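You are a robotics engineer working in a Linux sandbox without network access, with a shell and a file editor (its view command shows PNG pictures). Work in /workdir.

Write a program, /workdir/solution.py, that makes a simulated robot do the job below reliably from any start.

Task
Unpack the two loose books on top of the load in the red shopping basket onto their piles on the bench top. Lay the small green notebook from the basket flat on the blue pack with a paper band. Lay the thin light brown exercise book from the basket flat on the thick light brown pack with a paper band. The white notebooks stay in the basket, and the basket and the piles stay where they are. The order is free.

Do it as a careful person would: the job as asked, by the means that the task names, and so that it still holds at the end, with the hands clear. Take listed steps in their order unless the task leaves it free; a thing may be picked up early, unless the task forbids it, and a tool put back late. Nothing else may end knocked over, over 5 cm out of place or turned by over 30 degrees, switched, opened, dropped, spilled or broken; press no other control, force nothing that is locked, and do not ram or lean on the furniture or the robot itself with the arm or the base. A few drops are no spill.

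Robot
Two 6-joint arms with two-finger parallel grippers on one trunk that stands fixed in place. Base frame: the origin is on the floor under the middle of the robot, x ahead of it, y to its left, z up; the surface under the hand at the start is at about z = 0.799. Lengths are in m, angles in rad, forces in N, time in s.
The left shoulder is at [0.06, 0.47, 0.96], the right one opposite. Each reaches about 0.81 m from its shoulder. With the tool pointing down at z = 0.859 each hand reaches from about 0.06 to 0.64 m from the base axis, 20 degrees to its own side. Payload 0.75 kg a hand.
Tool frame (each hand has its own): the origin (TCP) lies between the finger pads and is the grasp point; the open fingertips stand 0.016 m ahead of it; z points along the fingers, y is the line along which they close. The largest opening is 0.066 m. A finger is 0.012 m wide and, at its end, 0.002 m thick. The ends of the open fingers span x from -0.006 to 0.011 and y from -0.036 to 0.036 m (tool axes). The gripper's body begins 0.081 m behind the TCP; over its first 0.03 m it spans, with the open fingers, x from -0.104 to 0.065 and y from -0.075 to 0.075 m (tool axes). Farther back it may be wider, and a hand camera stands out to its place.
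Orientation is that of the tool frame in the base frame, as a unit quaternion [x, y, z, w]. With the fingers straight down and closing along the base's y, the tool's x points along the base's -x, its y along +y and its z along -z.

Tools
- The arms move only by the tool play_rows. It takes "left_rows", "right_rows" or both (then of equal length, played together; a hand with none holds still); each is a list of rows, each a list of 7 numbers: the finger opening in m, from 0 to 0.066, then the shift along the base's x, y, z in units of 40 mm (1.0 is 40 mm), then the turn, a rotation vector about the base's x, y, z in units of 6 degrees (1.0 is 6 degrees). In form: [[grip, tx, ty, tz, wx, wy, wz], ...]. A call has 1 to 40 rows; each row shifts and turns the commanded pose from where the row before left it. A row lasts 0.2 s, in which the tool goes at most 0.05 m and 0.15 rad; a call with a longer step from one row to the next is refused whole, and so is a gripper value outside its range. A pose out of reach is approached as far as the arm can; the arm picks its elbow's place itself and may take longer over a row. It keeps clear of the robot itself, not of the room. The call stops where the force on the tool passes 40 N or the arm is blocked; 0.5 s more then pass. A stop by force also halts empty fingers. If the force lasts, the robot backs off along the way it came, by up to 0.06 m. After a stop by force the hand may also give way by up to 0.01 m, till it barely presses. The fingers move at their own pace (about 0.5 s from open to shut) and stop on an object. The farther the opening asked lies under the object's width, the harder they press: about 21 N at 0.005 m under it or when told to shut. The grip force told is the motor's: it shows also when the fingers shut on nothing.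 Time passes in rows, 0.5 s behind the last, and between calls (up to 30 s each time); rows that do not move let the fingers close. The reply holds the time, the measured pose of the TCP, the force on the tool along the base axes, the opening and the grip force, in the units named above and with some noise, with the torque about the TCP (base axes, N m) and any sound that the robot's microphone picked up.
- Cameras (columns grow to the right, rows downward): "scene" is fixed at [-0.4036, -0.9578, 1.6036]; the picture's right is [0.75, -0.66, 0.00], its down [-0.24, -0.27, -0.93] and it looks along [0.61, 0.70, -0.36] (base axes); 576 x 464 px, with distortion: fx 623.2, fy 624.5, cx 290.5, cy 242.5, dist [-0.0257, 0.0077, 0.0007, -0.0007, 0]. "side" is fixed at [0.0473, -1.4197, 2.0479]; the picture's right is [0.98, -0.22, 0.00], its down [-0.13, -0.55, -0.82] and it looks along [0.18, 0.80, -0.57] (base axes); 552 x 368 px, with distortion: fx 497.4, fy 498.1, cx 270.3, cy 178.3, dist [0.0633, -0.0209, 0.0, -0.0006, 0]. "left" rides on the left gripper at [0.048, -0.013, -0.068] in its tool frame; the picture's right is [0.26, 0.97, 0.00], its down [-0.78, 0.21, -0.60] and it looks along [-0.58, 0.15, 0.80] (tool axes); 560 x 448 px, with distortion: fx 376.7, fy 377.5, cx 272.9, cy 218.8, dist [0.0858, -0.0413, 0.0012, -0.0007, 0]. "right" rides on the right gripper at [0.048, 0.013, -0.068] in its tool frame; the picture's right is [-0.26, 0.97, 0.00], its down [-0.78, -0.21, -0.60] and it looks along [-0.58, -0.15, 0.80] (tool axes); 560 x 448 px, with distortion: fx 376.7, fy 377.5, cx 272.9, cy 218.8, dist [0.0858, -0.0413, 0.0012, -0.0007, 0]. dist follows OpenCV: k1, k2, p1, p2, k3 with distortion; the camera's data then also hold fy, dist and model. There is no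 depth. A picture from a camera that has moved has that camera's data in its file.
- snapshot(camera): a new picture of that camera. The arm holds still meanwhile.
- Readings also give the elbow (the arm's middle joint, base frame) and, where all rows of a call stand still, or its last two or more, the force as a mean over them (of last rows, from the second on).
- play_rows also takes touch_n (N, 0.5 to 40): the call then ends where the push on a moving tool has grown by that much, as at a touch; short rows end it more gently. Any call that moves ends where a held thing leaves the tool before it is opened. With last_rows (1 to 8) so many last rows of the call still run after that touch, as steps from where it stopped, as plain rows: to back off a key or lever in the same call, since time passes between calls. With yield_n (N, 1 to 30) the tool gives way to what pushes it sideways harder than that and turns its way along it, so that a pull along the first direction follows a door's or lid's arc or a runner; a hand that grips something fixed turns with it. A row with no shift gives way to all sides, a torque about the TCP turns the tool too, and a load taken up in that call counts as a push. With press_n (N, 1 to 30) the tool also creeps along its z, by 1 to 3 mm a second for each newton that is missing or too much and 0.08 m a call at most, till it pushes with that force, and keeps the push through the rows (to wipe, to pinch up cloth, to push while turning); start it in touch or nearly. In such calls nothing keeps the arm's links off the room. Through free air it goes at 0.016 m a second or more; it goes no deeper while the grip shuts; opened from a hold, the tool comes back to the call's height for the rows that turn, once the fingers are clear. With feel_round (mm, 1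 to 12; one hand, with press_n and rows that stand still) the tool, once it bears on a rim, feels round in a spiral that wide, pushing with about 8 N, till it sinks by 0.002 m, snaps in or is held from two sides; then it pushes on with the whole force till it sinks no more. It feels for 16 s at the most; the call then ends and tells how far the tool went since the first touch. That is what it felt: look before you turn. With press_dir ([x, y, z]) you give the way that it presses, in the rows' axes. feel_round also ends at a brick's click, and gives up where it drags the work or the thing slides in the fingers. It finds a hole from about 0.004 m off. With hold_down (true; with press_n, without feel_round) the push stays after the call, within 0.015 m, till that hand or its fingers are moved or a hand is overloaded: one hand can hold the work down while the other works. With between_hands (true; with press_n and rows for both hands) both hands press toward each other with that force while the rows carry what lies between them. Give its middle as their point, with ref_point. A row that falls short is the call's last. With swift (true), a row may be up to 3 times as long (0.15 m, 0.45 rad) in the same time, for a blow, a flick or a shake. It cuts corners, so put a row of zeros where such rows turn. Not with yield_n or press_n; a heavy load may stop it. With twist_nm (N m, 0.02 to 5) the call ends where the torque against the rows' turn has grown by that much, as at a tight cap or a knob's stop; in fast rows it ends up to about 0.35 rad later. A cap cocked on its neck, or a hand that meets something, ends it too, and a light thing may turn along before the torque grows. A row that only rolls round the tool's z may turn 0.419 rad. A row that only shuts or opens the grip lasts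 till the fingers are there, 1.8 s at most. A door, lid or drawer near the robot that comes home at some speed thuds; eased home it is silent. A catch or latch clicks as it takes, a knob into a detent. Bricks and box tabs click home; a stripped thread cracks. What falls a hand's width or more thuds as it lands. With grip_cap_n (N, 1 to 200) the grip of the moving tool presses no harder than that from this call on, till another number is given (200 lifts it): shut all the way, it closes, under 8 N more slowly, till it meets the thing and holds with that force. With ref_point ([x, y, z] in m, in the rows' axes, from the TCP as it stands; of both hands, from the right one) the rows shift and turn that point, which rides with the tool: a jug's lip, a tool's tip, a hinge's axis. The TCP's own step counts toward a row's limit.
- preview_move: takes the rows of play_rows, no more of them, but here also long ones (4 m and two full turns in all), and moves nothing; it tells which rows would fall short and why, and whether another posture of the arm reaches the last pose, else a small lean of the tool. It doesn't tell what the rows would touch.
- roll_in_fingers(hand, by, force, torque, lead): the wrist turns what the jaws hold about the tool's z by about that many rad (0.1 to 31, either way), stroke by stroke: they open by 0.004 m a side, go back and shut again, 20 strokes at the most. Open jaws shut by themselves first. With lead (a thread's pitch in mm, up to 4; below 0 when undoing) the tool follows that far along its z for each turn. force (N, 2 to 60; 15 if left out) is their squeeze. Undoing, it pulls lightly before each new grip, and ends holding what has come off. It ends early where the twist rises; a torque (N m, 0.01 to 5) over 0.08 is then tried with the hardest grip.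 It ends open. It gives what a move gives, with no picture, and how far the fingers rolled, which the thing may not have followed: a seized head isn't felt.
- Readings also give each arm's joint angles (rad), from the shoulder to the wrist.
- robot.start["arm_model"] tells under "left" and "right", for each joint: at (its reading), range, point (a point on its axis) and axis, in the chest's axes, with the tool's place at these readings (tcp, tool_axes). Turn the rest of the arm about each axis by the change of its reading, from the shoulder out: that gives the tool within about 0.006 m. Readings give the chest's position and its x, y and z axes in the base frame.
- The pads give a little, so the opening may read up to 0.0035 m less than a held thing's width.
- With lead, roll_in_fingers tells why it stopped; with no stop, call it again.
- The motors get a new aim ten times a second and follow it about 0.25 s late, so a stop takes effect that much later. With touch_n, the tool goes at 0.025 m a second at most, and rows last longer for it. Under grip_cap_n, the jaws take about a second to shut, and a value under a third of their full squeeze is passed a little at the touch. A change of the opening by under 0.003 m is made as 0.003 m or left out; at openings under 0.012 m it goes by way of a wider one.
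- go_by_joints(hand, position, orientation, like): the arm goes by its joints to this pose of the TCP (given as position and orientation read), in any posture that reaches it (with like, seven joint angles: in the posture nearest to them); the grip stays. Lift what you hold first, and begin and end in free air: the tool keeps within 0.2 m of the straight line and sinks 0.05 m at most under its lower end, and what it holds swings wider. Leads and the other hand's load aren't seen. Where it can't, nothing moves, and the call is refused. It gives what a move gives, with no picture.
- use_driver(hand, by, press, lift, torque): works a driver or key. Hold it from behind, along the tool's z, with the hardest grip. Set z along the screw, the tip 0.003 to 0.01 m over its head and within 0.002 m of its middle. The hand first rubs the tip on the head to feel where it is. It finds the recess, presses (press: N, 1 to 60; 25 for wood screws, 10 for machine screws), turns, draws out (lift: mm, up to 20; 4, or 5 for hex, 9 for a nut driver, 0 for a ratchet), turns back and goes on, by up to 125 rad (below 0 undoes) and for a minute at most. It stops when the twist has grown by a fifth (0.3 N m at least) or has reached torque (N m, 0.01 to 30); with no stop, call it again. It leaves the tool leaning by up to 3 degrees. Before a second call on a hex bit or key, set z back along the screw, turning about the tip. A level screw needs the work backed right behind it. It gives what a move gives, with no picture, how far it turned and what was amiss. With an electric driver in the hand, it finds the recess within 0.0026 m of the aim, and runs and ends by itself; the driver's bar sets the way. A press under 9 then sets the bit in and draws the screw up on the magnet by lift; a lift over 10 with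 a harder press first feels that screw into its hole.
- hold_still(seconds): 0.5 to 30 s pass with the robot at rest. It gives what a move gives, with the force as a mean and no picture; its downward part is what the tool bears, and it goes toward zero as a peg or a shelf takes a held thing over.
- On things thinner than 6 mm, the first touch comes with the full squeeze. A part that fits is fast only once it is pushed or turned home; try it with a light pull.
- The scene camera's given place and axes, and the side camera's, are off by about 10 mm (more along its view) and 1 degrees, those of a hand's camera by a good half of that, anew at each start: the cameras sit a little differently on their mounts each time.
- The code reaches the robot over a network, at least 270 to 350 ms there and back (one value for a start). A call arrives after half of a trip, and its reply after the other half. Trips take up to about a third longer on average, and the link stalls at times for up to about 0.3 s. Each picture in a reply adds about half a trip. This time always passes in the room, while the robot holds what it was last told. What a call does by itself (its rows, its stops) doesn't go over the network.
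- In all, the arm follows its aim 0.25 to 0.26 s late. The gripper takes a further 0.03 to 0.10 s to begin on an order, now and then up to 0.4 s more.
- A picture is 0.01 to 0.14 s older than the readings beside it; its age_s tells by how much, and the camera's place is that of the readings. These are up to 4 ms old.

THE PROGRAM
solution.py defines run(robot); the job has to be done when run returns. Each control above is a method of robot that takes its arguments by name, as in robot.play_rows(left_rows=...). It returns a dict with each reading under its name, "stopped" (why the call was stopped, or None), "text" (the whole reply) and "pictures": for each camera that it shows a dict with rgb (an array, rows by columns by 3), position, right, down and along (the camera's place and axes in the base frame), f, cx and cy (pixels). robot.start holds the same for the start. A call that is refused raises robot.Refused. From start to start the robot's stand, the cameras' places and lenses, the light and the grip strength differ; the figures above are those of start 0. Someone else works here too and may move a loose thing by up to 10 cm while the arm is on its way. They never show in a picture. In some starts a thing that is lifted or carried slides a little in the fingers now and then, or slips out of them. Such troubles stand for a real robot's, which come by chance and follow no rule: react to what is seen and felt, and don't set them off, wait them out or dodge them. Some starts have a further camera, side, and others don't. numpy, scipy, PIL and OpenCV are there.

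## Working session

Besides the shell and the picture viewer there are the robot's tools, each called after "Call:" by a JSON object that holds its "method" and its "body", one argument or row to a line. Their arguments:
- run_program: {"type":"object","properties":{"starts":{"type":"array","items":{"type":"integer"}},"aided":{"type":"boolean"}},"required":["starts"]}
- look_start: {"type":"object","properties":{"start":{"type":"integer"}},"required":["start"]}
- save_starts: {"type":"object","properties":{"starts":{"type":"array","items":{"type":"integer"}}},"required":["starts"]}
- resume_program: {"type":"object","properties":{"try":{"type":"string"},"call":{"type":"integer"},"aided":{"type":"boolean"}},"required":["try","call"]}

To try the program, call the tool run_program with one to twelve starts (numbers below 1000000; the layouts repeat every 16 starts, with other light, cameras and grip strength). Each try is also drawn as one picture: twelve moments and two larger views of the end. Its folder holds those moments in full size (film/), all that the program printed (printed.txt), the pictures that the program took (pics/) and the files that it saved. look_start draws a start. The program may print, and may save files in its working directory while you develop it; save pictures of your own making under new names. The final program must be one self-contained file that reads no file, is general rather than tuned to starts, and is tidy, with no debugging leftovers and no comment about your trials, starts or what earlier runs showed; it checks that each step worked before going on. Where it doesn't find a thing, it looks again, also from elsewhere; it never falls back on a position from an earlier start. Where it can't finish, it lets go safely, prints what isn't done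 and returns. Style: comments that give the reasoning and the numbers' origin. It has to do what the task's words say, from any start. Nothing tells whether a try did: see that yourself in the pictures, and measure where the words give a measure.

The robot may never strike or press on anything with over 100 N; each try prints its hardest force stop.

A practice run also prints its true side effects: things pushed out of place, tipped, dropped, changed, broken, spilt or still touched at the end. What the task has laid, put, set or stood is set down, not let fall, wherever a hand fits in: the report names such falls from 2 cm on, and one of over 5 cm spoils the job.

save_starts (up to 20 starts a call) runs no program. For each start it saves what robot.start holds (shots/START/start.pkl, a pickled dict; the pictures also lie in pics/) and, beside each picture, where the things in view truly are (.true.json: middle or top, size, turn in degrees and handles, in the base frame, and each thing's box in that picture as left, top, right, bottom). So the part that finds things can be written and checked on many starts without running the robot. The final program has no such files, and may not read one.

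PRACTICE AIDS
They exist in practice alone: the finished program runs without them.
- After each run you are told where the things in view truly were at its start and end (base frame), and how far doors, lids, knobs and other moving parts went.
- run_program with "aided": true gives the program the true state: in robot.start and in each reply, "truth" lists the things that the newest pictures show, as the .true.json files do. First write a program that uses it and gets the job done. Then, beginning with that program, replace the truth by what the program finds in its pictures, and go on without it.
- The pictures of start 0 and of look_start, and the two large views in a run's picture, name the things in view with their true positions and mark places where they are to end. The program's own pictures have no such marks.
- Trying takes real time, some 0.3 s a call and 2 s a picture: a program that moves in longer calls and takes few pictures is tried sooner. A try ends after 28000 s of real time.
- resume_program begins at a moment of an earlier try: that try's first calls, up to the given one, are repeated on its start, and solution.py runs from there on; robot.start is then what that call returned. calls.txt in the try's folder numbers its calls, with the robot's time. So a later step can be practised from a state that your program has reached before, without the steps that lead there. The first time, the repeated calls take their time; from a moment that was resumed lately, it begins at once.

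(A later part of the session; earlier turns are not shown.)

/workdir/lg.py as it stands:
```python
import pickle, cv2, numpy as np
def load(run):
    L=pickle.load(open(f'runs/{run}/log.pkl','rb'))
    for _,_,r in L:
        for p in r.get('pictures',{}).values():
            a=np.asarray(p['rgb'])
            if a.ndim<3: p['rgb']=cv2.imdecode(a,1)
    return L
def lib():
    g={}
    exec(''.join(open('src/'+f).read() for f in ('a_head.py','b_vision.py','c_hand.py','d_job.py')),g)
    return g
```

Call:
{"method": "run_program", "body": {
  "starts": [200,201,202,203,204,205,206,207,208,209,210,211]
}}

```text
start 200: the program ran to its end; ended at 210 s after 124 calls; force stops 0; side effects: none; picture: runs/017_start200/film.png
truly, at the start (base frame, m): small plain notebook middle [0.543, 0.012, 1.181], turned -86.0 degrees; small notebook pack of six middle [0.543, -0.304, 0.916], turned 4.0 degrees; exercise book middle [0.572, 0.009, 1.174], turned -86.0 degrees; exercise book pack of six middle [0.496, 0.324, 0.891], turned -86.0 degrees; bench basket pull handle middle [0.618, 0.3, 1.016], turned to -0.0 degrees (shut 0.0, open 140.0); notebook pack of four middle [0.515, 0.345, 0.851], turned 4.0 degrees; notebook pack of four middle [0.511, 0.395, 0.811], turned 4.0 degrees; notebook pack of five middle [0.562, -0.303, 0.878], turned -86.0 degrees; bench basket front handle middle [0.626, 0.199, 1.153], turned to -0.0 degrees (shut 0.0, open 92.0); notebook pack of five middle [0.562, -0.303, 0.843], turned -86.0 degrees
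truly, at the end (base frame, m): small plain notebook middle [0.543, -0.309, 0.941], turned 4.0 degrees; small notebook pack of six middle [0.543, -0.304, 0.916], turned 4.0 degrees; exercise book middle [0.501, 0.325, 0.914], turned -176.0 degrees; exercise book pack of six middle [0.496, 0.324, 0.891], turned -86.0 degrees; bench basket pull handle middle [0.618, 0.3, 1.016], turned to -0.0 degrees (shut 0.0, open 140.0); bench basket front handle middle [0.626, 0.199, 1.153], turned to -0.0 degrees (shut 0.0, open 92.0)
truly, parts that move: bench basket pull handle turns from 0 (shut) to 140 (open) degrees: -0 at the start, -0 to -0 on the way, -0 at the end; bench basket front handle turns from 0 (shut) to 92 (open) degrees: -0 at the start, -0 to -0 on the way, -0 at the end; bench basket rear handle turns from 0 (shut) to 92 (open) degrees: -0 at the start, -0 to -0 on the way, -0 at the end; white grid notebook cover turns from 0 (shut) to 180 (open) degrees: -0 at the start, -0 to -0 on the way, -0 at the end; bench basket rear right wheel turns from 0 (shut) to 360 (open) degrees: -0 at the start, -0.1 to -0 on the way, -0.1 at the end; white ruled notebook cover turns from 0 (shut) to 180 (open) degrees: -0 at the start, -0 to -0 on the way, -0 at the end; bench basket front left wheel turns from 0 (shut) to 360 (open) degrees: -0 at the start, -0 to -0 on the way, -0 at the end; bench basket front right wheel turns from 0 (shut) to 360 (open) degrees: -0 at the start, -0 to -0 on the way, -0 at the end
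The green notebook lies on the blue pack, 6 mm off its middle.
The exercise book lies on the brown pack, 2 mm off its middle.

start 201: the program ran to its end; ended at 217 s after 123 calls; force stops 0; side effects: none; picture: runs/017_start201/film.png
truly, at the start (base frame, m): small plain notebook middle [0.507, -0.008, 1.191], turned -97.0 degrees; small notebook pack of six middle [0.448, -0.318, 0.926], turned -7.0 degrees; exercise book middle [0.535, -0.016, 1.184], turned -97.0 degrees; exercise book pack of six middle [0.52, 0.308, 0.901], turned -97.0 degrees; notebook pack of five middle [0.468, -0.32, 0.888], turned -97.0 degrees; notebook pack of five middle [0.468, -0.32, 0.853], turned -97.0 degrees; bench basket rear handle middle [0.582, -0.198, 1.163], turned to -0.0 degrees (shut 0.0, open 92.0); notebook pack of five middle [0.468, -0.32, 0.818], turned -97.0 degrees; notebook pack of four middle [0.542, 0.326, 0.861], turned -7.0 degrees; bench basket pull handle middle [0.635, 0.262, 1.026], turned to -0.0 degrees (shut 0.0, open 140.0); notebook pack of four middle [0.548, 0.375, 0.821], turned -7.0 degrees; bench basket front handle middle [0.624, 0.161, 1.163], turned to -0.0 degrees (shut 0.0, open 92.0)
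truly, at the end (base frame, m): small plain notebook middle [0.448, -0.328, 0.951], turned -7.0 degrees; small notebook pack of six middle [0.448, -0.318, 0.926], turned -7.0 degrees; exercise book middle [0.524, 0.31, 0.923], turned 173.0 degrees; exercise book pack of six middle [0.52, 0.308, 0.901], turned -97.0 degrees; bench basket rear handle middle [0.582, -0.198, 1.163], turned to -0.0 degrees (shut 0.0, open 92.0); notebook pack of five middle [0.468, -0.32, 0.888], turned -97.0 degrees; bench basket pull handle middle [0.635, 0.262, 1.026], turned to -0.0 degrees (shut 0.0, open 140.0); notebook pack of five middle [0.468, -0.32, 0.853], turned -97.0 degrees; bench basket front handle middle [0.624, 0.161, 1.163], turned to -0.0 degrees (shut 0.0, open 92.0)
truly, parts that move: bench basket rear handle turns from 0 (shut) to 92 (open) degrees: -0 at the start, -0 to -0 on the way, -0 at the end; bench basket pull handle turns from 0 (shut) to 140 (open) degrees: -0 at the start, -0 to -0 on the way, -0 at the end; bench basket front handle turns from 0 (shut) to 92 (open) degrees: -0 at the start, -0 to -0 on the way, -0 at the end; bench basket rear left wheel turns from 0 (shut) to 360 (open) degrees: -0 at the start, -0 to -0 on the way, -0 at the end; white grid notebook cover turns from 0 (shut) to 180 (open) degrees: -0 at the start, -0 to -0 on the way, -0 at the end; bench basket rear right wheel turns from 0 (shut) to 360 (open) degrees: -0 at the start, -0 to -0 on the way, -0 at the end; white ruled notebook cover turns from 0 (shut) to 180 (open) degrees: -0 at the start, -0 to -0 on the way, -0 at the end; white grid notebook cover turns from 0 (shut) to 180 (open) degrees: -0 at the start, -0 to -0 on the way, -0 at the end
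The green notebook lies on the blue pack, 9 mm off its middle.
The exercise book lies on the brown pack, 1 mm off its middle.

start 202: the program ran to its end; ended at 206 s after 122 calls; force stops 0; side effects: none; picture: runs/017_start202/film.png
truly, at the start (base frame, m): small plain notebook middle [0.509, 0.002, 1.191], turned -94.0 degrees; small notebook pack of six middle [0.455, -0.305, 0.926], turned -4.0 degrees; exercise book middle [0.529, 0.0, 1.183], turned -94.0 degrees; exercise book pack of six middle [0.5, 0.323, 0.901], turned -94.0 degrees; notebook pack of five middle [0.475, -0.306, 0.888], turned -94.0 degrees; notebook pack of five middle [0.475, -0.306, 0.853], turned -94.0 degrees; bench basket pull handle middle [0.618, 0.282, 1.026], turned to -0.0 degrees (shut 0.0, open 140.0); notebook pack of four middle [0.522, 0.342, 0.861], turned -4.0 degrees; bench basket rear handle middle [0.584, -0.18, 1.163], turned to -0.0 degrees (shut 0.0, open 92.0); notebook pack of four middle [0.525, 0.392, 0.821], turned -4.0 degrees; notebook pack of five middle [0.475, -0.306, 0.818], turned -94.0 degrees; bench basket front handle middle [0.61, 0.181, 1.163], turned to -0.0 degrees (shut 0.0, open 92.0)
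truly, at the end (base frame, m): small plain notebook middle [0.454, -0.315, 0.951], turned -3.0 degrees; small notebook pack of six middle [0.455, -0.305, 0.926], turned -4.0 degrees; exercise book middle [0.499, 0.323, 0.923], turned 175.0 degrees; exercise book pack of six middle [0.505, 0.321, 0.901], turned -96.0 degrees; bench basket rear handle middle [0.584, -0.18, 1.163], turned to -0.0 degrees (shut 0.0, open 92.0); bench basket pull handle middle [0.618, 0.282, 1.026], turned to -0.0 degrees (shut 0.0, open 140.0); bench basket front handle middle [0.61, 0.181, 1.163], turned to -0.0 degrees (shut 0.0, open 92.0); notebook pack of five middle [0.475, -0.306, 0.888], turned -94.0 degrees; notebook pack of four middle [0.522, 0.342, 0.861], turned -4.0 degrees; notebook pack of five middle [0.475, -0.306, 0.853], turned -94.0 degrees
truly, parts that move: bench basket pull handle turns from 0 (shut) to 140 (open) degrees: -0 at the start, -0 to -0 on the way, -0 at the end; bench basket rear handle turns from 0 (shut) to 92 (open) degrees: -0 at the start, -0 to -0 on the way, -0 at the end; bench basket front handle turns from 0 (shut) to 92 (open) degrees: -0 at the start, -0 to -0 on the way, -0 at the end; bench basket rear left wheel turns from 0 (shut) to 360 (open) degrees: -0 at the start, -0 to -0 on the way, -0 at the end; white grid notebook cover turns from 0 (shut) to 180 (open) degrees: -0 at the start, -0 to -0 on the way, -0 at the end; bench basket rear right wheel turns from 0 (shut) to 360 (open) degrees: -0 at the start, -0 to -0 on the way, -0 at the end; bench basket front left wheel turns from 0 (shut) to 360 (open) degrees: -0 at the start, -0 to -0 on the way, -0 at the end; bench basket front right wheel turns from 0 (shut) to 360 (open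) degrees: -0 at the start, -0 to -0 on the way, -0 at the end
The green notebook lies on the blue pack, 9 mm off its middle.
The exercise book lies on the brown pack, 19 mm off its middle.

start 203: the program ran to its end; ended at 206 s after 122 calls; force stops 0; side effects: none; picture: runs/017_start203/film.png
truly, at the start (base frame, m): small plain notebook middle [0.486, 0.015, 1.186], turned -92.0 degrees; small notebook pack of six middle [0.45, -0.299, 0.921], turned -2.0 degrees; exercise book middle [0.514, 0.008, 1.179], turned -92.0 degrees; exercise book pack of six middle [0.476, 0.33, 0.896], turned -92.0 degrees; notebook pack of five middle [0.47, -0.3, 0.883], turned -92.0 degrees; bench basket pull handle middle [0.594, 0.293, 1.021], turned to -0.0 degrees (shut 0.0, open 140.0); notebook pack of four middle [0.497, 0.35, 0.856], turned -2.0 degrees; notebook pack of five middle [0.47, -0.3, 0.848], turned -92.0 degrees; notebook pack of four middle [0.499, 0.4, 0.816], turned -2.0 degrees; bench basket front handle middle [0.59, 0.192, 1.158], turned to -0.0 degrees (shut 0.0, open 92.0); bench basket rear handle middle [0.575, -0.17, 1.158], turned to -0.0 degrees (shut 0.0, open 92.0); notebook pack of five middle [0.47, -0.3, 0.813], turned -92.0 degrees
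truly, at the end (base frame, m): small plain notebook middle [0.45, -0.309, 0.946], turned -3.0 degrees; small notebook pack of six middle [0.45, -0.299, 0.921], turned -2.0 degrees; exercise book middle [0.48, 0.329, 0.918], turned 178.0 degrees; exercise book pack of six middle [0.476, 0.33, 0.896], turned -92.0 degrees; bench basket pull handle middle [0.594, 0.293, 1.021], turned to -0.0 degrees (shut 0.0, open 140.0); bench basket front handle middle [0.59, 0.192, 1.158], turned to -0.0 degrees (shut 0.0, open 92.0); bench basket rear handle middle [0.575, -0.17, 1.158], turned to -0.0 degrees (shut 0.0, open 92.0); notebook pack of five middle [0.47, -0.3, 0.883], turned -92.0 degrees; notebook pack of four middle [0.497, 0.35, 0.856], turned -2.0 degrees
truly, parts that move: bench basket pull handle turns from 0 (shut) to 140 (open) degrees: -0 at the start, -0 to -0 on the way, -0 at the end; bench basket front handle turns from 0 (shut) to 92 (open) degrees: -0 at the start, -0 to -0 on the way, -0 at the end; bench basket rear handle turns from 0 (shut) to 92 (open) degrees: -0 at the start, -0 to -0 on the way, -0 at the end; bench basket rear left wheel turns from 0 (shut) to 360 (open) degrees: -0 at the start, -0 to -0 on the way, -0 at the end; white grid notebook cover turns from 0 (shut) to 180 (open) degrees: -0 at the start, -0 to -0 on the way, -0 at the end; white ruled notebook cover turns from 0 (shut) to 180 (open) degrees: -0 at the start, -0 to -0 on the way, -0 at the end; white grid notebook cover turns from 0 (shut) to 180 (open) degrees: -0 at the start, -0 to -0 on the way, -0 at the end; white ruled notebook cover turns from 0 (shut) to 180 (open) degrees: -0 at the start, -0 to -0 on the way, -0 at the end
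The green notebook lies on the blue pack, 8 mm off its middle.
The exercise book lies on the brown pack, 1 mm off its middle.

start 204: the program ran to its end; ended at 212 s after 127 calls; force stops 0; side effects: none; picture: runs/017_start204/film.png
truly, at the start (base frame, m): small plain notebook middle [0.537, 0.013, 1.185], turned -87.0 degrees; small notebook pack of six middle [0.532, -0.302, 0.92], turned 3.0 degrees; exercise book middle [0.566, 0.01, 1.177], turned -87.0 degrees; exercise book pack of six middle [0.495, 0.327, 0.895], turned -87.0 degrees; bench basket pull handle middle [0.617, 0.301, 1.02], turned to -0.0 degrees (shut 0.0, open 140.0); notebook pack of four middle [0.514, 0.348, 0.855], turned 3.0 degrees; notebook pack of four middle [0.511, 0.398, 0.815], turned 3.0 degrees; notebook pack of five middle [0.552, -0.301, 0.882], turned -87.0 degrees; bench basket front handle middle [0.623, 0.2, 1.157], turned to -0.0 degrees (shut 0.0, open 92.0); notebook pack of five middle [0.552, -0.301, 0.847], turned -87.0 degrees
truly, at the end (base frame, m): small plain notebook middle [0.533, -0.31, 0.945], turned 4.0 degrees; small notebook pack of six middle [0.532, -0.302, 0.92], turned 3.0 degrees; exercise book middle [0.498, 0.329, 0.917], turned -177.0 degrees; exercise book pack of six middle [0.495, 0.327, 0.895], turned -87.0 degrees; bench basket pull handle middle [0.617, 0.301, 1.02], turned to -0.0 degrees (shut 0.0, open 140.0); bench basket front handle middle [0.623, 0.2, 1.157], turned to -0.0 degrees (shut 0.0, open 92.0)
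truly, parts that move: bench basket pull handle turns from 0 (shut) to 140 (open) degrees: -0 at the start, -0 to -0 on the way, -0 at the end; bench basket front handle turns from 0 (shut) to 92 (open) degrees: -0 at the start, -0 to -0 on the way, -0 at the end; bench basket rear handle turns from 0 (shut) to 92 (open) degrees: -0 at the start, -0 to -0 on the way, -0 at the end; bench basket rear left wheel turns from 0 (shut) to 360 (open) degrees: -0 at the start, -0 to -0 on the way, -0 at the end; white grid notebook cover turns from 0 (shut) to 180 (open) degrees: -0 at the start, -0 to -0 on the way, -0 at the end; white ruled notebook cover turns from 0 (shut) to 180 (open) degrees: -0 at the start, -0 to -0 on the way, -0 at the end; bench basket rear right wheel turns from 0 (shut) to 360 (open) degrees: -0 at the start, -0 to -0 on the way, -0 at the end; bench basket front left wheel turns from 0 (shut) to 360 (open) degrees: -0 at the start, -0 to -0 on the way, -0 at the end
The green notebook lies on the blue pack, 7 mm off its middle.
The exercise book lies on the brown pack, 0 mm off its middle.

start 205: the program ran to its end; ended at 203 s after 121 calls; force stops 0; side effects: none; picture: runs/017_start205/film.png
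truly, at the start (base frame, m): small plain notebook middle [0.532, 0.014, 1.188], turned -95.0 degrees; small notebook pack of six middle [0.47, -0.292, 0.922], turned -5.0 degrees; exercise book middle [0.552, 0.012, 1.18], turned -95.0 degrees; exercise book pack of six middle [0.531, 0.335, 0.897], turned -95.0 degrees; notebook pack of five middle [0.49, -0.294, 0.885], turned -95.0 degrees; notebook pack of five middle [0.49, -0.294, 0.85], turned -95.0 degrees; notebook pack of four middle [0.552, 0.353, 0.857], turned -5.0 degrees; bench basket pull handle middle [0.647, 0.291, 1.023], turned to -0.0 degrees (shut 0.0, open 140.0); bench basket rear handle middle [0.603, -0.17, 1.159], turned to -0.0 degrees (shut 0.0, open 92.0); notebook pack of five middle [0.49, -0.294, 0.815], turned -95.0 degrees; notebook pack of four middle [0.557, 0.403, 0.817], turned -5.0 degrees; bench basket front handle middle [0.637, 0.191, 1.159], turned to -0.0 degrees (shut 0.0, open 92.0)
truly, at the end (base frame, m): small plain notebook middle [0.472, -0.299, 0.947], turned -6.0 degrees; small notebook pack of six middle [0.47, -0.292, 0.922], turned -5.0 degrees; exercise book middle [0.523, 0.331, 0.92], turned 171.0 degrees; exercise book pack of six middle [0.531, 0.335, 0.897], turned -95.0 degrees; bench basket front handle middle [0.637, 0.191, 1.159], turned to -0.0 degrees (shut 0.0, open 92.0); bench basket pull handle middle [0.647, 0.291, 1.023], turned to -0.0 degrees (shut 0.0, open 140.0); bench basket rear handle middle [0.603, -0.17, 1.159], turned to -0.0 degrees (shut 0.0, open 92.0); notebook pack of five middle [0.49, -0.294, 0.885], turned -95.0 degrees
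truly, parts that move: bench basket pull handle turns from 0 (shut) to 140 (open) degrees: -0 at the start, -0 to -0 on the way, -0 at the end; bench basket rear handle turns from 0 (shut) to 92 (open) degrees: -0 at the start, -0 to -0 on the way, -0 at the end; bench basket front handle turns from 0 (shut) to 92 (open) degrees: -0 at the start, -0 to -0 on the way, -0 at the end; bench basket rear left wheel turns from 0 (shut) to 360 (open) degrees: -0 at the start, -0 to -0 on the way, -0 at the end; white grid notebook cover turns from 0 (shut) to 180 (open) degrees: -0 at the start, -0 to -0 on the way, -0 at the end; white ruled notebook cover turns from 0 (shut) to 180 (open) degrees: -0 at the start, -0 to -0 on the way, -0 at the end; bench basket rear right wheel turns from 0 (shut) to 360 (open) degrees: -0 at the start, -0 to -0 on the way, -0 at the end; bench basket front left wheel turns from 0 (shut) to 360 (open) degrees: -0 at the start, -0.1 to -0 on the way, -0.1 at the end
The green notebook lies on the blue pack, 8 mm off its middle.
The exercise book lies on the brown pack, 3 mm off its middle.

start 206: the program ran to its end; ended at 215 s after 122 calls; force stops 0; side effects: none; picture: runs/017_start206/film.png
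truly, at the start (base frame, m): small plain notebook middle [0.509, -0.011, 1.193], turned -95.0 degrees; small notebook pack of six middle [0.455, -0.327, 0.927], turned -5.0 degrees; exercise book middle [0.535, -0.023, 1.185], turned -95.0 degrees; exercise book pack of six middle [0.512, 0.3, 0.902], turned -95.0 degrees; notebook pack of five middle [0.475, -0.329, 0.89], turned -95.0 degrees; notebook pack of five middle [0.475, -0.329, 0.855], turned -95.0 degrees; bench basket rear handle middle [0.587, -0.205, 1.164], turned to -0.0 degrees (shut 0.0, open 92.0); notebook pack of five middle [0.475, -0.329, 0.82], turned -95.0 degrees; notebook pack of four middle [0.534, 0.318, 0.862], turned -5.0 degrees; bench basket pull handle middle [0.629, 0.257, 1.028], turned to -0.0 degrees (shut 0.0, open 140.0); notebook pack of four middle [0.538, 0.368, 0.822], turned -5.0 degrees; bench basket front handle middle [0.62, 0.156, 1.164], turned to -0.0 degrees (shut 0.0, open 92.0); bench basket rear left wheel middle [0.44, -0.188, 0.833], turned to -0.0 degrees (shut 0.0, open 360.0)
truly, at the end (base frame, m): small plain notebook middle [0.457, -0.335, 0.952], turned -5.0 degrees; small notebook pack of six middle [0.455, -0.327, 0.927], turned -5.0 degrees; exercise book middle [0.515, 0.302, 0.925], turned 174.0 degrees; exercise book pack of six middle [0.512, 0.3, 0.902], turned -95.0 degrees; bench basket rear handle middle [0.587, -0.205, 1.164], turned to -0.0 degrees (shut 0.0, open 92.0); notebook pack of five middle [0.475, -0.329, 0.89], turned -95.0 degrees; bench basket pull handle middle [0.629, 0.257, 1.028], turned to -0.0 degrees (shut 0.0, open 140.0); bench basket front handle middle [0.62, 0.156, 1.164], turned to -0.0 degrees (shut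 0.0, open 92.0)
truly, parts that move: bench basket rear handle turns from 0 (shut) to 92 (open) degrees: -0 at the start, -0 to -0 on the way, -0 at the end; bench basket pull handle turns from 0 (shut) to 140 (open) degrees: -0 at the start, -0 to -0 on the way, -0 at the end; bench basket front handle turns from 0 (shut) to 92 (open) degrees: -0 at the start, -0 to -0 on the way, -0 at the end; bench basket rear left wheel turns from 0 (shut) to 360 (open) degrees: -0 at the start, -0 to -0 on the way, -0 at the end; white grid notebook cover turns from 0 (shut) to 180 (open) degrees: -0 at the start, -0 to -0 on the way, -0 at the end; bench basket rear right wheel turns from 0 (shut) to 360 (open) degrees: -0 at the start, -0 to -0 on the way, -0 at the end; bench basket front left wheel turns from 0 (shut) to 360 (open) degrees: -0 at the start, -0 to -0 on the way, -0 at the end; bench basket front right wheel turns from 0 (shut) to 360 (open) degrees: -0 at the start, -0 to -0 on the way, -0 at the end
The green notebook lies on the blue pack, 6 mm off its middle.
The exercise book lies on the brown pack, 1 mm off its middle.

start 207: the program ran to its end; ended at 201 s after 120 calls; force stops 0; side effects: none; picture: runs/017_start207/film.png
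truly, at the start (base frame, m): small plain notebook middle [0.494, 0.003, 1.182], turned -92.0 degrees; small notebook pack of six middle [0.449, -0.306, 0.917], turned -2.0 degrees; exercise book middle [0.514, 0.002, 1.175], turned -92.0 degrees; exercise book pack of six middle [0.476, 0.324, 0.892], turned -92.0 degrees; notebook pack of five middle [0.469, -0.307, 0.879], turned -92.0 degrees; bench basket pull handle middle [0.594, 0.286, 1.017], turned to -0.0 degrees (shut 0.0, open 140.0); notebook pack of four middle [0.497, 0.343, 0.852], turned -2.0 degrees; notebook pack of five middle [0.469, -0.307, 0.844], turned -92.0 degrees; bench basket rear handle middle [0.574, -0.177, 1.154], turned to -0.0 degrees (shut 0.0, open 92.0); notebook pack of four middle [0.499, 0.393, 0.812], turned -2.0 degrees; bench basket front handle middle [0.59, 0.185, 1.154], turned to -0.0 degrees (shut 0.0, open 92.0); notebook pack of five middle [0.469, -0.307, 0.809], turned -92.0 degrees
truly, at the end (base frame, m): small plain notebook middle [0.45, -0.315, 0.942], turned -3.0 degrees; small notebook pack of six middle [0.449, -0.306, 0.917], turned -2.0 degrees; exercise book middle [0.48, 0.328, 0.914], turned 177.0 degrees; exercise book pack of six middle [0.476, 0.324, 0.892], turned -92.0 degrees; bench basket rear handle middle [0.574, -0.177, 1.154], turned to -0.0 degrees (shut 0.0, open 92.0); bench basket pull handle middle [0.594, 0.286, 1.017], turned to -0.0 degrees (shut 0.0, open 140.0); bench basket front handle middle [0.59, 0.185, 1.154], turned to -0.0 degrees (shut 0.0, open 92.0); notebook pack of five middle [0.469, -0.306, 0.879], turned -92.0 degrees
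truly, parts that move: bench basket pull handle turns from 0 (shut) to 140 (open) degrees: -0 at the start, -0 to -0 on the way, -0 at the end; bench basket rear handle turns from 0 (shut) to 92 (open) degrees: -0 at the start, -0 to -0 on the way, -0 at the end; bench basket front handle turns from 0 (shut) to 92 (open) degrees: -0 at the start, -0 to -0 on the way, -0 at the end; bench basket rear left wheel turns from 0 (shut) to 360 (open) degrees: -0 at the start, -0 to -0 on the way, -0 at the end; white grid notebook cover turns from 0 (shut) to 180 (open) degrees: -0 at the start, -0 to -0 on the way, -0 at the end; bench basket rear right wheel turns from 0 (shut) to 360 (open) degrees: -0 at the start, -0 to -0 on the way, -0 at the end; white ruled notebook cover turns from 0 (shut) to 180 (open) degrees: -0 at the start, -0 to -0 on the way, -0 at the end; bench basket front left wheel turns from 0 (shut) to 360 (open) degrees: -0 at the start, -0 to -0 on the way, -0 at the end
The green notebook lies on the blue pack, 10 mm off its middle.
The exercise book lies on the brown pack, 0 mm off its middle.

start 208: the program ran to its end; ended at 202 s after 119 calls; force stops 0; side effects: none; picture: runs/017_start208/film.png
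truly, at the start (base frame, m): small plain notebook middle [0.442, -0.024, 1.189], turned -90.0 degrees; small notebook pack of six middle [0.411, -0.334, 0.924], turned 0.0 degrees; exercise book middle [0.462, -0.023, 1.182], turned -90.0 degrees; exercise book pack of six middle [0.41, 0.296, 0.899], turned -90.0 degrees; notebook pack of five middle [0.431, -0.334, 0.887], turned -90.0 degrees; bench basket pull handle middle [0.53, 0.264, 1.025], turned to -0.0 degrees (shut 0.0, open 140.0); bench basket rear handle middle [0.531, -0.199, 1.161], turned to -0.0 degrees (shut 0.0, open 92.0); notebook pack of five middle [0.431, -0.334, 0.852], turned -90.0 degrees; notebook pack of four middle [0.43, 0.316, 0.859], turned 0.0 degrees; notebook pack of four middle [0.43, 0.366, 0.819], turned 0.0 degrees; bench basket front handle middle [0.53, 0.163, 1.161], turned to -0.0 degrees (shut 0.0, open 92.0); notebook pack of five middle [0.431, -0.334, 0.817], turned -90.0 degrees; bench basket rear left wheel middle [0.383, -0.197, 0.83], turned to -0.0 degrees (shut 0.0, open 360.0)
truly, at the end (base frame, m): small plain notebook middle [0.412, -0.341, 0.949], turned 1.0 degrees; small notebook pack of six middle [0.411, -0.333, 0.924], turned 0.0 degrees; exercise book middle [0.411, 0.297, 0.922], turned -180.0 degrees; exercise book pack of six middle [0.41, 0.296, 0.899], turned -90.0 degrees; bench basket rear handle middle [0.531, -0.199, 1.161], turned to -0.0 degrees (shut 0.0, open 92.0); bench basket pull handle middle [0.53, 0.264, 1.025], turned to -0.0 degrees (shut 0.0, open 140.0); bench basket front handle middle [0.53, 0.163, 1.161], turned to -0.0 degrees (shut 0.0, open 92.0); notebook pack of five middle [0.431, -0.333, 0.887], turned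 -90.0 degrees; notebook pack of five middle [0.431, -0.333, 0.852], turned -90.0 degrees; notebook pack of four middle [0.43, 0.316, 0.859], turned 0.0 degrees
truly, parts that move: bench basket pull handle turns from 0 (shut) to 140 (open) degrees: -0 at the start, -0 to -0 on the way, -0 at the end; bench basket rear handle turns from 0 (shut) to 92 (open) degrees: -0 at the start, -0 to -0 on the way, -0 at the end; bench basket front handle turns from 0 (shut) to 92 (open) degrees: -0 at the start, -0 to -0 on the way, -0 at the end; bench basket rear left wheel turns from 0 (shut) to 360 (open) degrees: -0 at the start, -0 to -0 on the way, -0 at the end; white grid notebook cover turns from 0 (shut) to 180 (open) degrees: -0 at the start, -0 to -0 on the way, -0 at the end; bench basket rear right wheel turns from 0 (shut) to 360 (open) degrees: -0 at the start, -0 to -0 on the way, -0 at the end; bench basket front left wheel turns from 0 (shut) to 360 (open) degrees: -0 at the start, -0 to -0 on the way, -0 at the end; bench basket front right wheel turns from 0 (shut) to 360 (open) degrees: -0 at the start, -0 to -0 on the way, -0 at the end
The green notebook lies on the blue pack, 8 mm off its middle.
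The exercise book lies on the brown pack, 2 mm off its middle.

start 209: the program ran to its end; ended at 200 s after 118 calls; force stops 0; side effects: none; picture: runs/017_start209/film.png
truly, at the start (base frame, m): small plain notebook middle [0.498, -0.019, 1.192], turned -93.0 degrees; small notebook pack of six middle [0.462, -0.328, 0.926], turned -3.0 degrees; exercise book middle [0.534, -0.012, 1.184], turned -93.0 degrees; exercise book pack of six middle [0.496, 0.301, 0.901], turned -93.0 degrees; notebook pack of five middle [0.482, -0.329, 0.888], turned -93.0 degrees; notebook pack of five middle [0.482, -0.329, 0.853], turned -93.0 degrees; bench basket rear handle middle [0.589, -0.201, 1.163], turned to -0.0 degrees (shut 0.0, open 92.0); notebook pack of four middle [0.517, 0.32, 0.861], turned -3.0 degrees; bench basket pull handle middle [0.614, 0.262, 1.026], turned to -0.0 degrees (shut 0.0, open 140.0); notebook pack of five middle [0.482, -0.329, 0.818], turned -93.0 degrees; notebook pack of four middle [0.52, 0.37, 0.821], turned -3.0 degrees; bench basket front handle middle [0.609, 0.161, 1.163], turned to -0.0 degrees (shut 0.0, open 92.0)
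truly, at the end (base frame, m): small plain notebook middle [0.463, -0.337, 0.951], turned -3.0 degrees; small notebook pack of six middle [0.462, -0.328, 0.926], turned -3.0 degrees; exercise book middle [0.499, 0.302, 0.924], turned 177.0 degrees; exercise book pack of six middle [0.496, 0.301, 0.901], turned -93.0 degrees; bench basket rear handle middle [0.589, -0.201, 1.163], turned to -0.0 degrees (shut 0.0, open 92.0); notebook pack of five middle [0.482, -0.329, 0.888], turned -93.0 degrees; bench basket pull handle middle [0.614, 0.262, 1.026], turned to -0.0 degrees (shut 0.0, open 140.0); bench basket front handle middle [0.609, 0.161, 1.163], turned to -0.0 degrees (shut 0.0, open 92.0); notebook pack of five middle [0.482, -0.329, 0.853], turned -93.0 degrees
truly, parts that move: bench basket rear handle turns from 0 (shut) to 92 (open) degrees: -0 at the start, -0 to -0 on the way, -0 at the end; bench basket pull handle turns from 0 (shut) to 140 (open) degrees: -0 at the start, -0 to -0 on the way, -0 at the end; bench basket front handle turns from 0 (shut) to 92 (open) degrees: -0 at the start, -0 to -0 on the way, -0 at the end; bench basket rear left wheel turns from 0 (shut) to 360 (open) degrees: -0 at the start, -0.1 to -0 on the way, -0.1 at the end; white grid notebook cover turns from 0 (shut) to 180 (open) degrees: -0 at the start, -0 to -0 on the way, -0 at the end; white ruled notebook cover turns from 0 (shut) to 180 (open) degrees: -0 at the start, -0 to -0 on the way, -0 at the end; white grid notebook cover turns from 0 (shut) to 180 (open) degrees: -0 at the start, -0 to -0 on the way, -0 at the end; white grid notebook cover turns from 0 (shut) to 180 (open) degrees: -0 at the start, -0 to -0 on the way, -0 at the end
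The green notebook lies on the blue pack, 7 mm off its middle.
The exercise book lies on the brown pack, 2 mm off its middle.

start 210: the program ran to its end; ended at 209 s after 121 calls; force stops 0; side effects: none; picture: runs/017_start210/film.png
truly, at the start (base frame, m): small plain notebook middle [0.533, 0.015, 1.185], turned -97.0 degrees; small notebook pack of six middle [0.465, -0.289, 0.92], turned -7.0 degrees; exercise book middle [0.553, 0.012, 1.178], turned -97.0 degrees; exercise book pack of six middle [0.538, 0.336, 0.895], turned -97.0 degrees; notebook pack of five middle [0.485, -0.292, 0.883], turned -97.0 degrees; notebook pack of five middle [0.485, -0.292, 0.848], turned -97.0 degrees; notebook pack of four middle [0.561, 0.354, 0.855], turned -7.0 degrees; bench basket pull handle middle [0.654, 0.29, 1.021], turned to -0.0 degrees (shut 0.0, open 140.0); bench basket rear handle middle [0.6, -0.17, 1.157], turned to -0.0 degrees (shut 0.0, open 92.0); notebook pack of five middle [0.485, -0.292, 0.813], turned -97.0 degrees; notebook pack of four middle [0.567, 0.403, 0.815], turned -7.0 degrees; bench basket front handle middle [0.642, 0.189, 1.157], turned to -0.0 degrees (shut 0.0, open 92.0)
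truly, at the end (base frame, m): small plain notebook middle [0.468, -0.299, 0.945], turned -8.0 degrees; small notebook pack of six middle [0.465, -0.289, 0.92], turned -7.0 degrees; exercise book middle [0.542, 0.339, 0.918], turned 172.0 degrees; exercise book pack of six middle [0.539, 0.336, 0.895], turned -97.0 degrees; bench basket rear handle middle [0.6, -0.17, 1.157], turned to -0.0 degrees (shut 0.0, open 92.0); bench basket pull handle middle [0.654, 0.29, 1.021], turned to -0.0 degrees (shut 0.0, open 140.0); bench basket front handle middle [0.642, 0.189, 1.157], turned to -0.0 degrees (shut 0.0, open 92.0); notebook pack of five middle [0.485, -0.292, 0.883], turned -97.0 degrees
truly, parts that move: bench basket pull handle turns from 0 (shut) to 140 (open) degrees: -0 at the start, -0 to -0 on the way, -0 at the end; bench basket rear handle turns from 0 (shut) to 92 (open) degrees: -0 at the start, -0 to -0 on the way, -0 at the end; bench basket front handle turns from 0 (shut) to 92 (open) degrees: -0 at the start, -0 to -0 on the way, -0 at the end; bench basket rear left wheel turns from 0 (shut) to 360 (open) degrees: -0 at the start, -0.1 to -0 on the way, -0.1 at the end; white grid notebook cover turns from 0 (shut) to 180 (open) degrees: -0 at the start, -0 to -0 on the way, -0 at the end; white ruled notebook cover turns from 0 (shut) to 180 (open) degrees: -0 at the start, -0 to -0 on the way, -0 at the end; bench basket front left wheel turns from 0 (shut) to 360 (open) degrees: -0.1 at the start, -0.1 to -0.1 on the way, -0.1 at the end; bench basket front right wheel turns from 0 (shut) to 360 (open) degrees: -0.1 at the start, -0.1 to -0.1 on the way, -0.1 at the end
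The green notebook lies on the blue pack, 8 mm off its middle.
The exercise book lies on the brown pack, 1 mm off its middle.

start 211: the program ran to its end; ended at 208 s after 118 calls; force stops 0; side effects: none; picture: runs/017_start211/film.png
truly, at the start (base frame, m): small plain notebook middle [0.494, -0.008, 1.198], turned -96.0 degrees; small notebook pack of six middle [0.441, -0.319, 0.932], turned -6.0 degrees; exercise book middle [0.526, -0.006, 1.19], turned -96.0 degrees; exercise book pack of six middle [0.501, 0.308, 0.907], turned -96.0 degrees; notebook pack of five middle [0.461, -0.321, 0.895], turned -96.0 degrees; notebook pack of five middle [0.461, -0.321, 0.86], turned -96.0 degrees; bench basket rear handle middle [0.573, -0.197, 1.169], turned to -0.0 degrees (shut 0.0, open 92.0); notebook pack of four middle [0.523, 0.326, 0.867], turned -6.0 degrees; bench basket pull handle middle [0.618, 0.264, 1.033], turned to -0.0 degrees (shut 0.0, open 140.0); notebook pack of five middle [0.461, -0.321, 0.825], turned -96.0 degrees; notebook pack of four middle [0.528, 0.376, 0.827], turned -6.0 degrees; bench basket front handle middle [0.608, 0.163, 1.169], turned to -0.0 degrees (shut 0.0, open 92.0); bench basket rear left wheel middle [0.426, -0.18, 0.838], turned to -0.0 degrees (shut 0.0, open 360.0)
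truly, at the end (base frame, m): small plain notebook middle [0.439, -0.327, 0.957], turned -6.0 degrees; small notebook pack of six middle [0.441, -0.319, 0.932], turned -6.0 degrees; exercise book middle [0.505, 0.309, 0.93], turned 174.0 degrees; exercise book pack of six middle [0.501, 0.308, 0.907], turned -96.0 degrees; bench basket rear handle middle [0.573, -0.197, 1.169], turned to -0.0 degrees (shut 0.0, open 92.0); notebook pack of five middle [0.461, -0.321, 0.895], turned -96.0 degrees; bench basket pull handle middle [0.618, 0.264, 1.033], turned to -0.0 degrees (shut 0.0, open 140.0); bench basket front handle middle [0.608, 0.163, 1.169], turned to -0.0 degrees (shut 0.0, open 92.0); notebook pack of five middle [0.461, -0.321, 0.86], turned -96.0 degrees; notebook pack of four middle [0.523, 0.326, 0.867], turned -6.0 degrees
truly, parts that move: bench basket rear handle turns from 0 (shut) to 92 (open) degrees: -0 at the start, -0 to -0 on the way, -0 at the end; bench basket pull handle turns from 0 (shut) to 140 (open) degrees: -0 at the start, -0 to -0 on the way, -0 at the end; bench basket front handle turns from 0 (shut) to 92 (open) degrees: -0 at the start, -0 to -0 on the way, -0 at the end; bench basket rear left wheel turns from 0 (shut) to 360 (open) degrees: -0 at the start, -0 to -0 on the way, -0 at the end; white grid notebook cover turns from 0 (shut) to 180 (open) degrees: -0 at the start, -0 to -0 on the way, -0 at the end; bench basket front left wheel turns from 0 (shut) to 360 (open) degrees: -0 at the start, -0 to -0 on the way, 0 at the end; bench basket front right wheel turns from 0 (shut) to 360 (open) degrees: -0 at the start, -0 to -0 on the way, 0 at the end
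The green notebook lies on the blue pack, 8 mm off its middle.
The exercise book lies on the brown pack, 3 mm off its middle.
```

View /workdir/runs/017_start202/film.png

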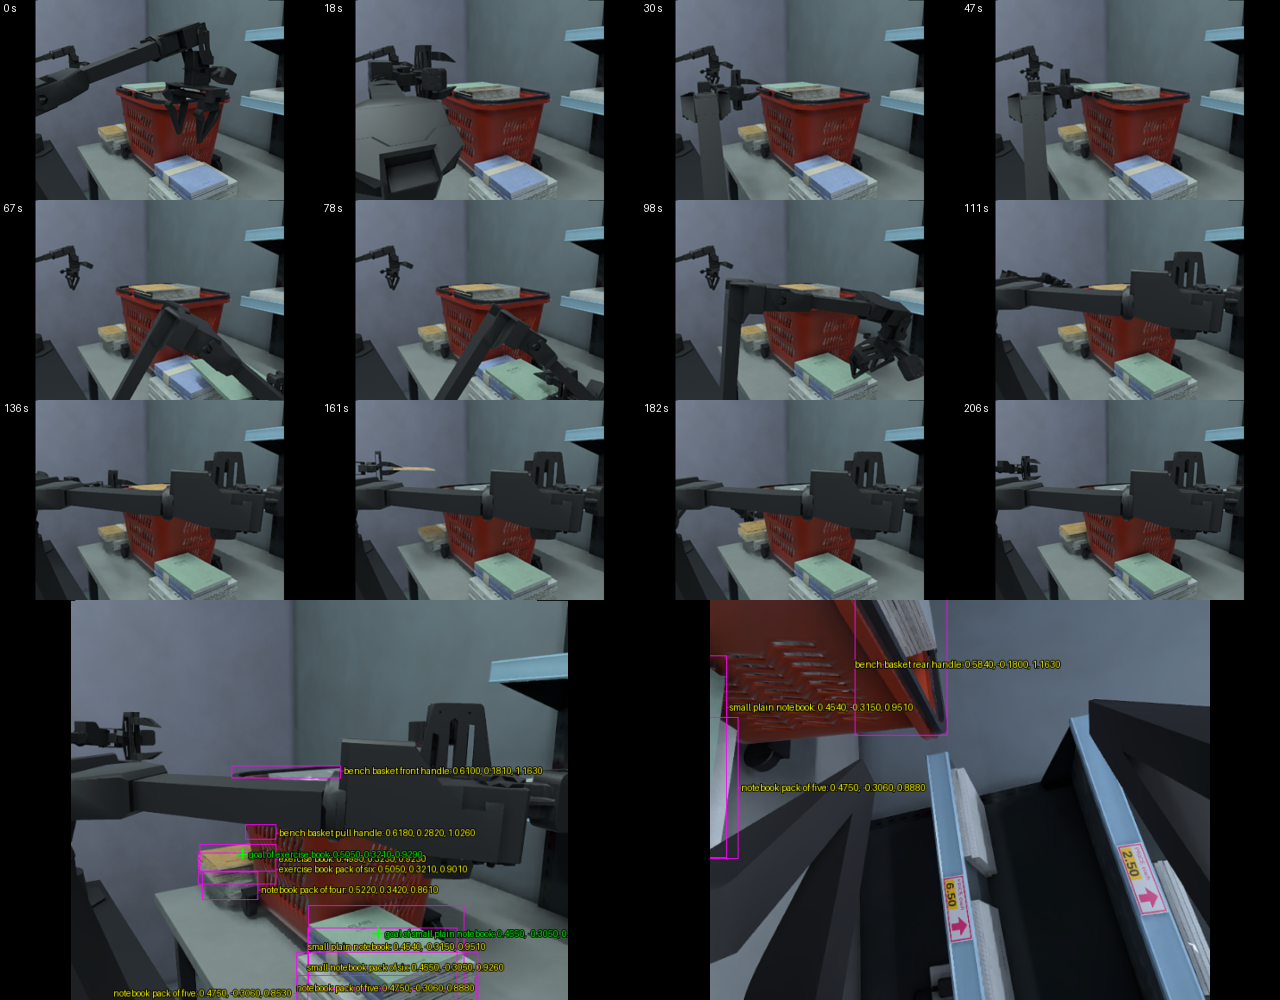

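```bash
cd /workdir && ls runs/017_start202 runs/017_start202/pics runs/017_start202/film | head -120; tail -45 runs/017_start202/calls.txt | cut -c1-260; cat src/z_dev.py; cat show.py
```

```text
runs/017_start202:
calls.txt
film
film.png
pics
printed.txt
solution.py

runs/017_start202/film:
00_0s.png
01_18s.png
02_30s.png
03_47s.png
04_67s.png
05_78s.png
06_98s.png
07_111s.png
08_136s.png
09_161s.png
10_182s.png
11_206s.png

runs/017_start202/pics:
000_left.json
000_left.png
000_right.json
000_right.png
000_scene.json
000_scene.png
000_side.json
000_side.png
003_right.json
003_right.png
006_right.json
006_right.png
008_right.json
008_right.png
011_right.json
011_right.png
016_right.json
016_right.png
018_right.json
018_right.png
021_right.json
021_right.png
023_right.json
023_right.png
064_right.json
064_right.png
066_right.json
066_right.png
075_right.json
075_right.png
080_left.json
080_left.png
082_left.json
082_left.png
085_left.json
085_left.png
087_left.json
087_left.png
092_left.json
092_left.png
094_left.json
094_left.png
097_left.json
097_left.png
099_left.json
099_left.png
138_left.json
138_left.png
140_left.json
140_left.png
149_left.json
149_left.png
76 128.2 s snapshot
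77 130.0 s play_rows
78 130.4 s snapshot
79 132.2 s play_rows
80 133.9 s play_rows
81 135.5 s play_rows
82 137.1 s play_rows
83 138.4 s play_rows
84 139.8 s play_rows
85 141.2 s play_rows
86 143.1 s play_rows
87 144.7 s play_rows
88 146.7 s play_rows
89 148.1 s play_rows
90 149.4 s play_rows
91 150.8 s play_rows
92 152.0 s play_rows
93 153.2 s play_rows
94 154.7 s play_rows
95 156.5 s play_rows
96 158.6 s play_rows
97 160.9 s go_by_joints
98 164.0 s go_by_joints
99 166.8 s go_by_joints
100 168.7 s go_by_joints
101 171.4 s play_rows
102 173.2 s play_rows
103 175.1 s play_rows
104 176.9 s play_rows
105 179.3 s play_rows
106 181.7 s play_rows
107 184.4 s play_rows
108 186.2 s play_rows
109 188.6 s go_by_joints
110 188.9 s snapshot
111 191.1 s go_by_joints
112 191.4 s snapshot
113 193.1 s play_rows
114 195.8 s play_rows
115 197.6 s play_rows
116 199.3 s play_rows
117 201.1 s play_rows
118 203.0 s go_by_joints
119 203.3 s snapshot
120 205.6 s go_by_joints


# ================= development wrapper (not part of the final program)
import pickle as _pk, sys as _sys, traceback as _tb
_run = run
class _Logged:
    def __init__(s, robot):
        s._r = robot; s.start = robot.start; s.Refused = robot.Refused; s.log = [('start', {}, robot.start)]
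    def __getattr__(s, name):
        def call(**kw):
            try: r = getattr(s._r, name)(**kw)
            except s.Refused as e:
                s.log.append((name, kw, {'refused': str(e)})); print('   #%d refused %s' % (len(s.log) - 1, e)); raise
            s.log.append((name, kw, r))
            for k in r:
                if k not in _KNOWN and not k.startswith(('left_', 'right_')) and 'joints allow' not in k: print('   #%d %s: %s' % (len(s.log) - 1, k, r[k]))
            for hn in ('left', 'right'):
                if 0.003 < r.get(hn + '_opening', 1) < 0.016 and r[hn + '_finger_force'] < 15: print('   #%d DIP %s %s %s' % (len(s.log) - 1, hn, r[hn + '_opening'], r[hn + '_finger_force']))
            if r.get('stopped'): print('   #%d STOP %s' % (len(s.log) - 1, r['stopped']))
            return r
        return call
_KNOWN = {'stopped', 'text', 't', 'chest position', 'chest axes', 'truth', 'pictures', 'taken'}
_NAMES = {'green notebook': 'small plain notebook', 'exercise book': 'exercise book', 'blue pack': 'small notebook pack of six', 'brown pack': 'exercise book pack of six'}
def truth(robot, thing):
    for _, _, r in reversed(robot.log[-1:]):
        T = r.get('truth') or []
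        if isinstance(T, dict): T = T['things']
        for t in T:
            if t['name'] == _NAMES[thing.name]: return 'T %.0f %.0f top %.0f yaw %.0f tilt %s L%.0f' % (t['centre'][0] * 1000, t['centre'][1] * 1000, t['foot_top_z'][1] * 1000, t['yaw'] + 90, t['tilt'], t['size'][1] * 1000)
    return ''
_fit = Hand.fit
def _fit2(s, estimate, thing, picture, *a, **k):
    s.last_fit = ({}, -1)
    r = _fit(s, estimate, thing, picture, *a, **k); e = r or estimate; x = e[thing.name]
    print('   #%d fit %s %s %s e%s chi %.0f' % (len(s.robot.log) - 1, s.name[0], thing.name[:5], 'ok' if r else 'FAIL', ''.join(map(str, s.last_fit[0])), s.last_fit[1]),
          '%.0f %.0f %.0f yaw %.1f %.0fx%.0f' % (*x[:3] * 1000, x[5] / DEG, *x[6:] * 1000), truth(s.robot, thing))
    im = np.uint8(picture.rgb).copy(); C = s.seen(e[s.name], x)
    for k in range(4):
        for p in picture.edge_pixels(C[k], C[(k + 1) % 4]): cv2.circle(im, (int(round(p[0])), int(round(p[1]))), 0, (0, 0, 255), 1)
    for ends in s.last_fit[0].values():
        for p in picture.pixels(ends): cv2.circle(im, (int(round(p[0])), int(round(p[1]))), 3, (0, 255, 0) if r else (255, 0, 255), 1)
    cv2.imwrite('fit_%03d.png' % (len(s.robot.log) - 1), im[..., ::-1])
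    return r
Hand.fit = _fit2
def _rel(h, book):
    T = h.robot.log[-1][2].get('truth') or []; T = T['things'] if isinstance(T, dict) else T
    for t in T:
        if t['name'] == _NAMES[book.name] and h.grip == 0: return 'rel %s %.0f' % (((t['centre'] - h.tip) @ h.axes * 1000).round(), wrap((t['yaw'] + 90) * DEG - np.arctan2(h.axes[1, 2], h.axes[0, 2])) / DEG)
    return ''
def _step(name):
    f = getattr(Errand, name)
    def g(s, *a, **k):
        try: return f(s, *a, **k)
        except Trouble as e: print('TROUBLE in', name, e); raise
        finally:
            h = s.hand
            if 'truth' in h.robot.start: h.robot.snapshot(camera=h.name)
            print('%s #%d t%.0f' % (name, len(h.robot.log) - 1, max(r.get('t', 0) for _, _, r in h.robot.log)), h.name[0], (h.tip * 1000).round(), 'open', h.opening, truth(h.robot, s.book), _rel(h, s.book))
    setattr(Errand, name, g)
for _n in ('pinch', 'draw_out', 'lift', 'carry', 'slide_in', 'set_down', 'withdraw', 'push', 'recover'): _step(_n)
def run(robot):
    np.set_printoptions(precision=3, suppress=True, linewidth=200)
    L = _Logged(robot); so = _sys.stdout; _sys.stdout = open('out.txt', 'w')
    try: _run(L)
    except Exception: _tb.print_exc(file=_sys.stdout); print('CRASH', file=so)
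    finally:
        _sys.stdout.close(); _sys.stdout = so
        for _, _, r in L.log:
            for p in r.get('pictures', {}).values(): p['rgb'] = cv2.imencode('.png', np.asarray(p['rgb'], np.uint8))[1]
        _pk.dump(L.log, open('log.pkl', 'wb'))
from lg import *
import sys
np.set_printoptions(precision=1,suppress=True,linewidth=200)
L=load(sys.argv[1]); a,b=map(int,sys.argv[2:4])
for i in range(a,min(b+1,len(L))):
    n,kw,r=L[i]
    if 'refused' in r: print(i,n,'refused'); continue
    if n=='snapshot': print(i,'snap'); continue
    h=kw.get('hand') or [k[:-5] for k in kw if k.endswith('_rows')][0]
    d=''
    if n=='play_rows':
        R=np.array(kw[h+'_rows']); d='%dr g%.0f d%s'%(len(R),R[0,0]*1000,R[:,1:4].sum(0)*40)
    print(i,'t%.1f'%r['t'],h[0],n[:4],d,'p',np.array(r[h+'_position'])*1000,'F',np.array(r[h+'_contact_force']),'o%.1f f%.0f'%(r[h+'_opening']*1000,r[h+'_finger_force']),r.get('stopped') or '')
```

```bash
cd /workdir && python3 - <<'E'
import cv2,numpy as np
d='runs/017_start202/pics/'
ims=[cv2.imread(d+f'{n}_left.png') for n in ('082','085','087','138','140','149')]
cv2.imwrite('m.png',np.vstack([np.hstack(ims[:3]),np.hstack(ims[3:])]))
E
```

```text
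(no output)
```

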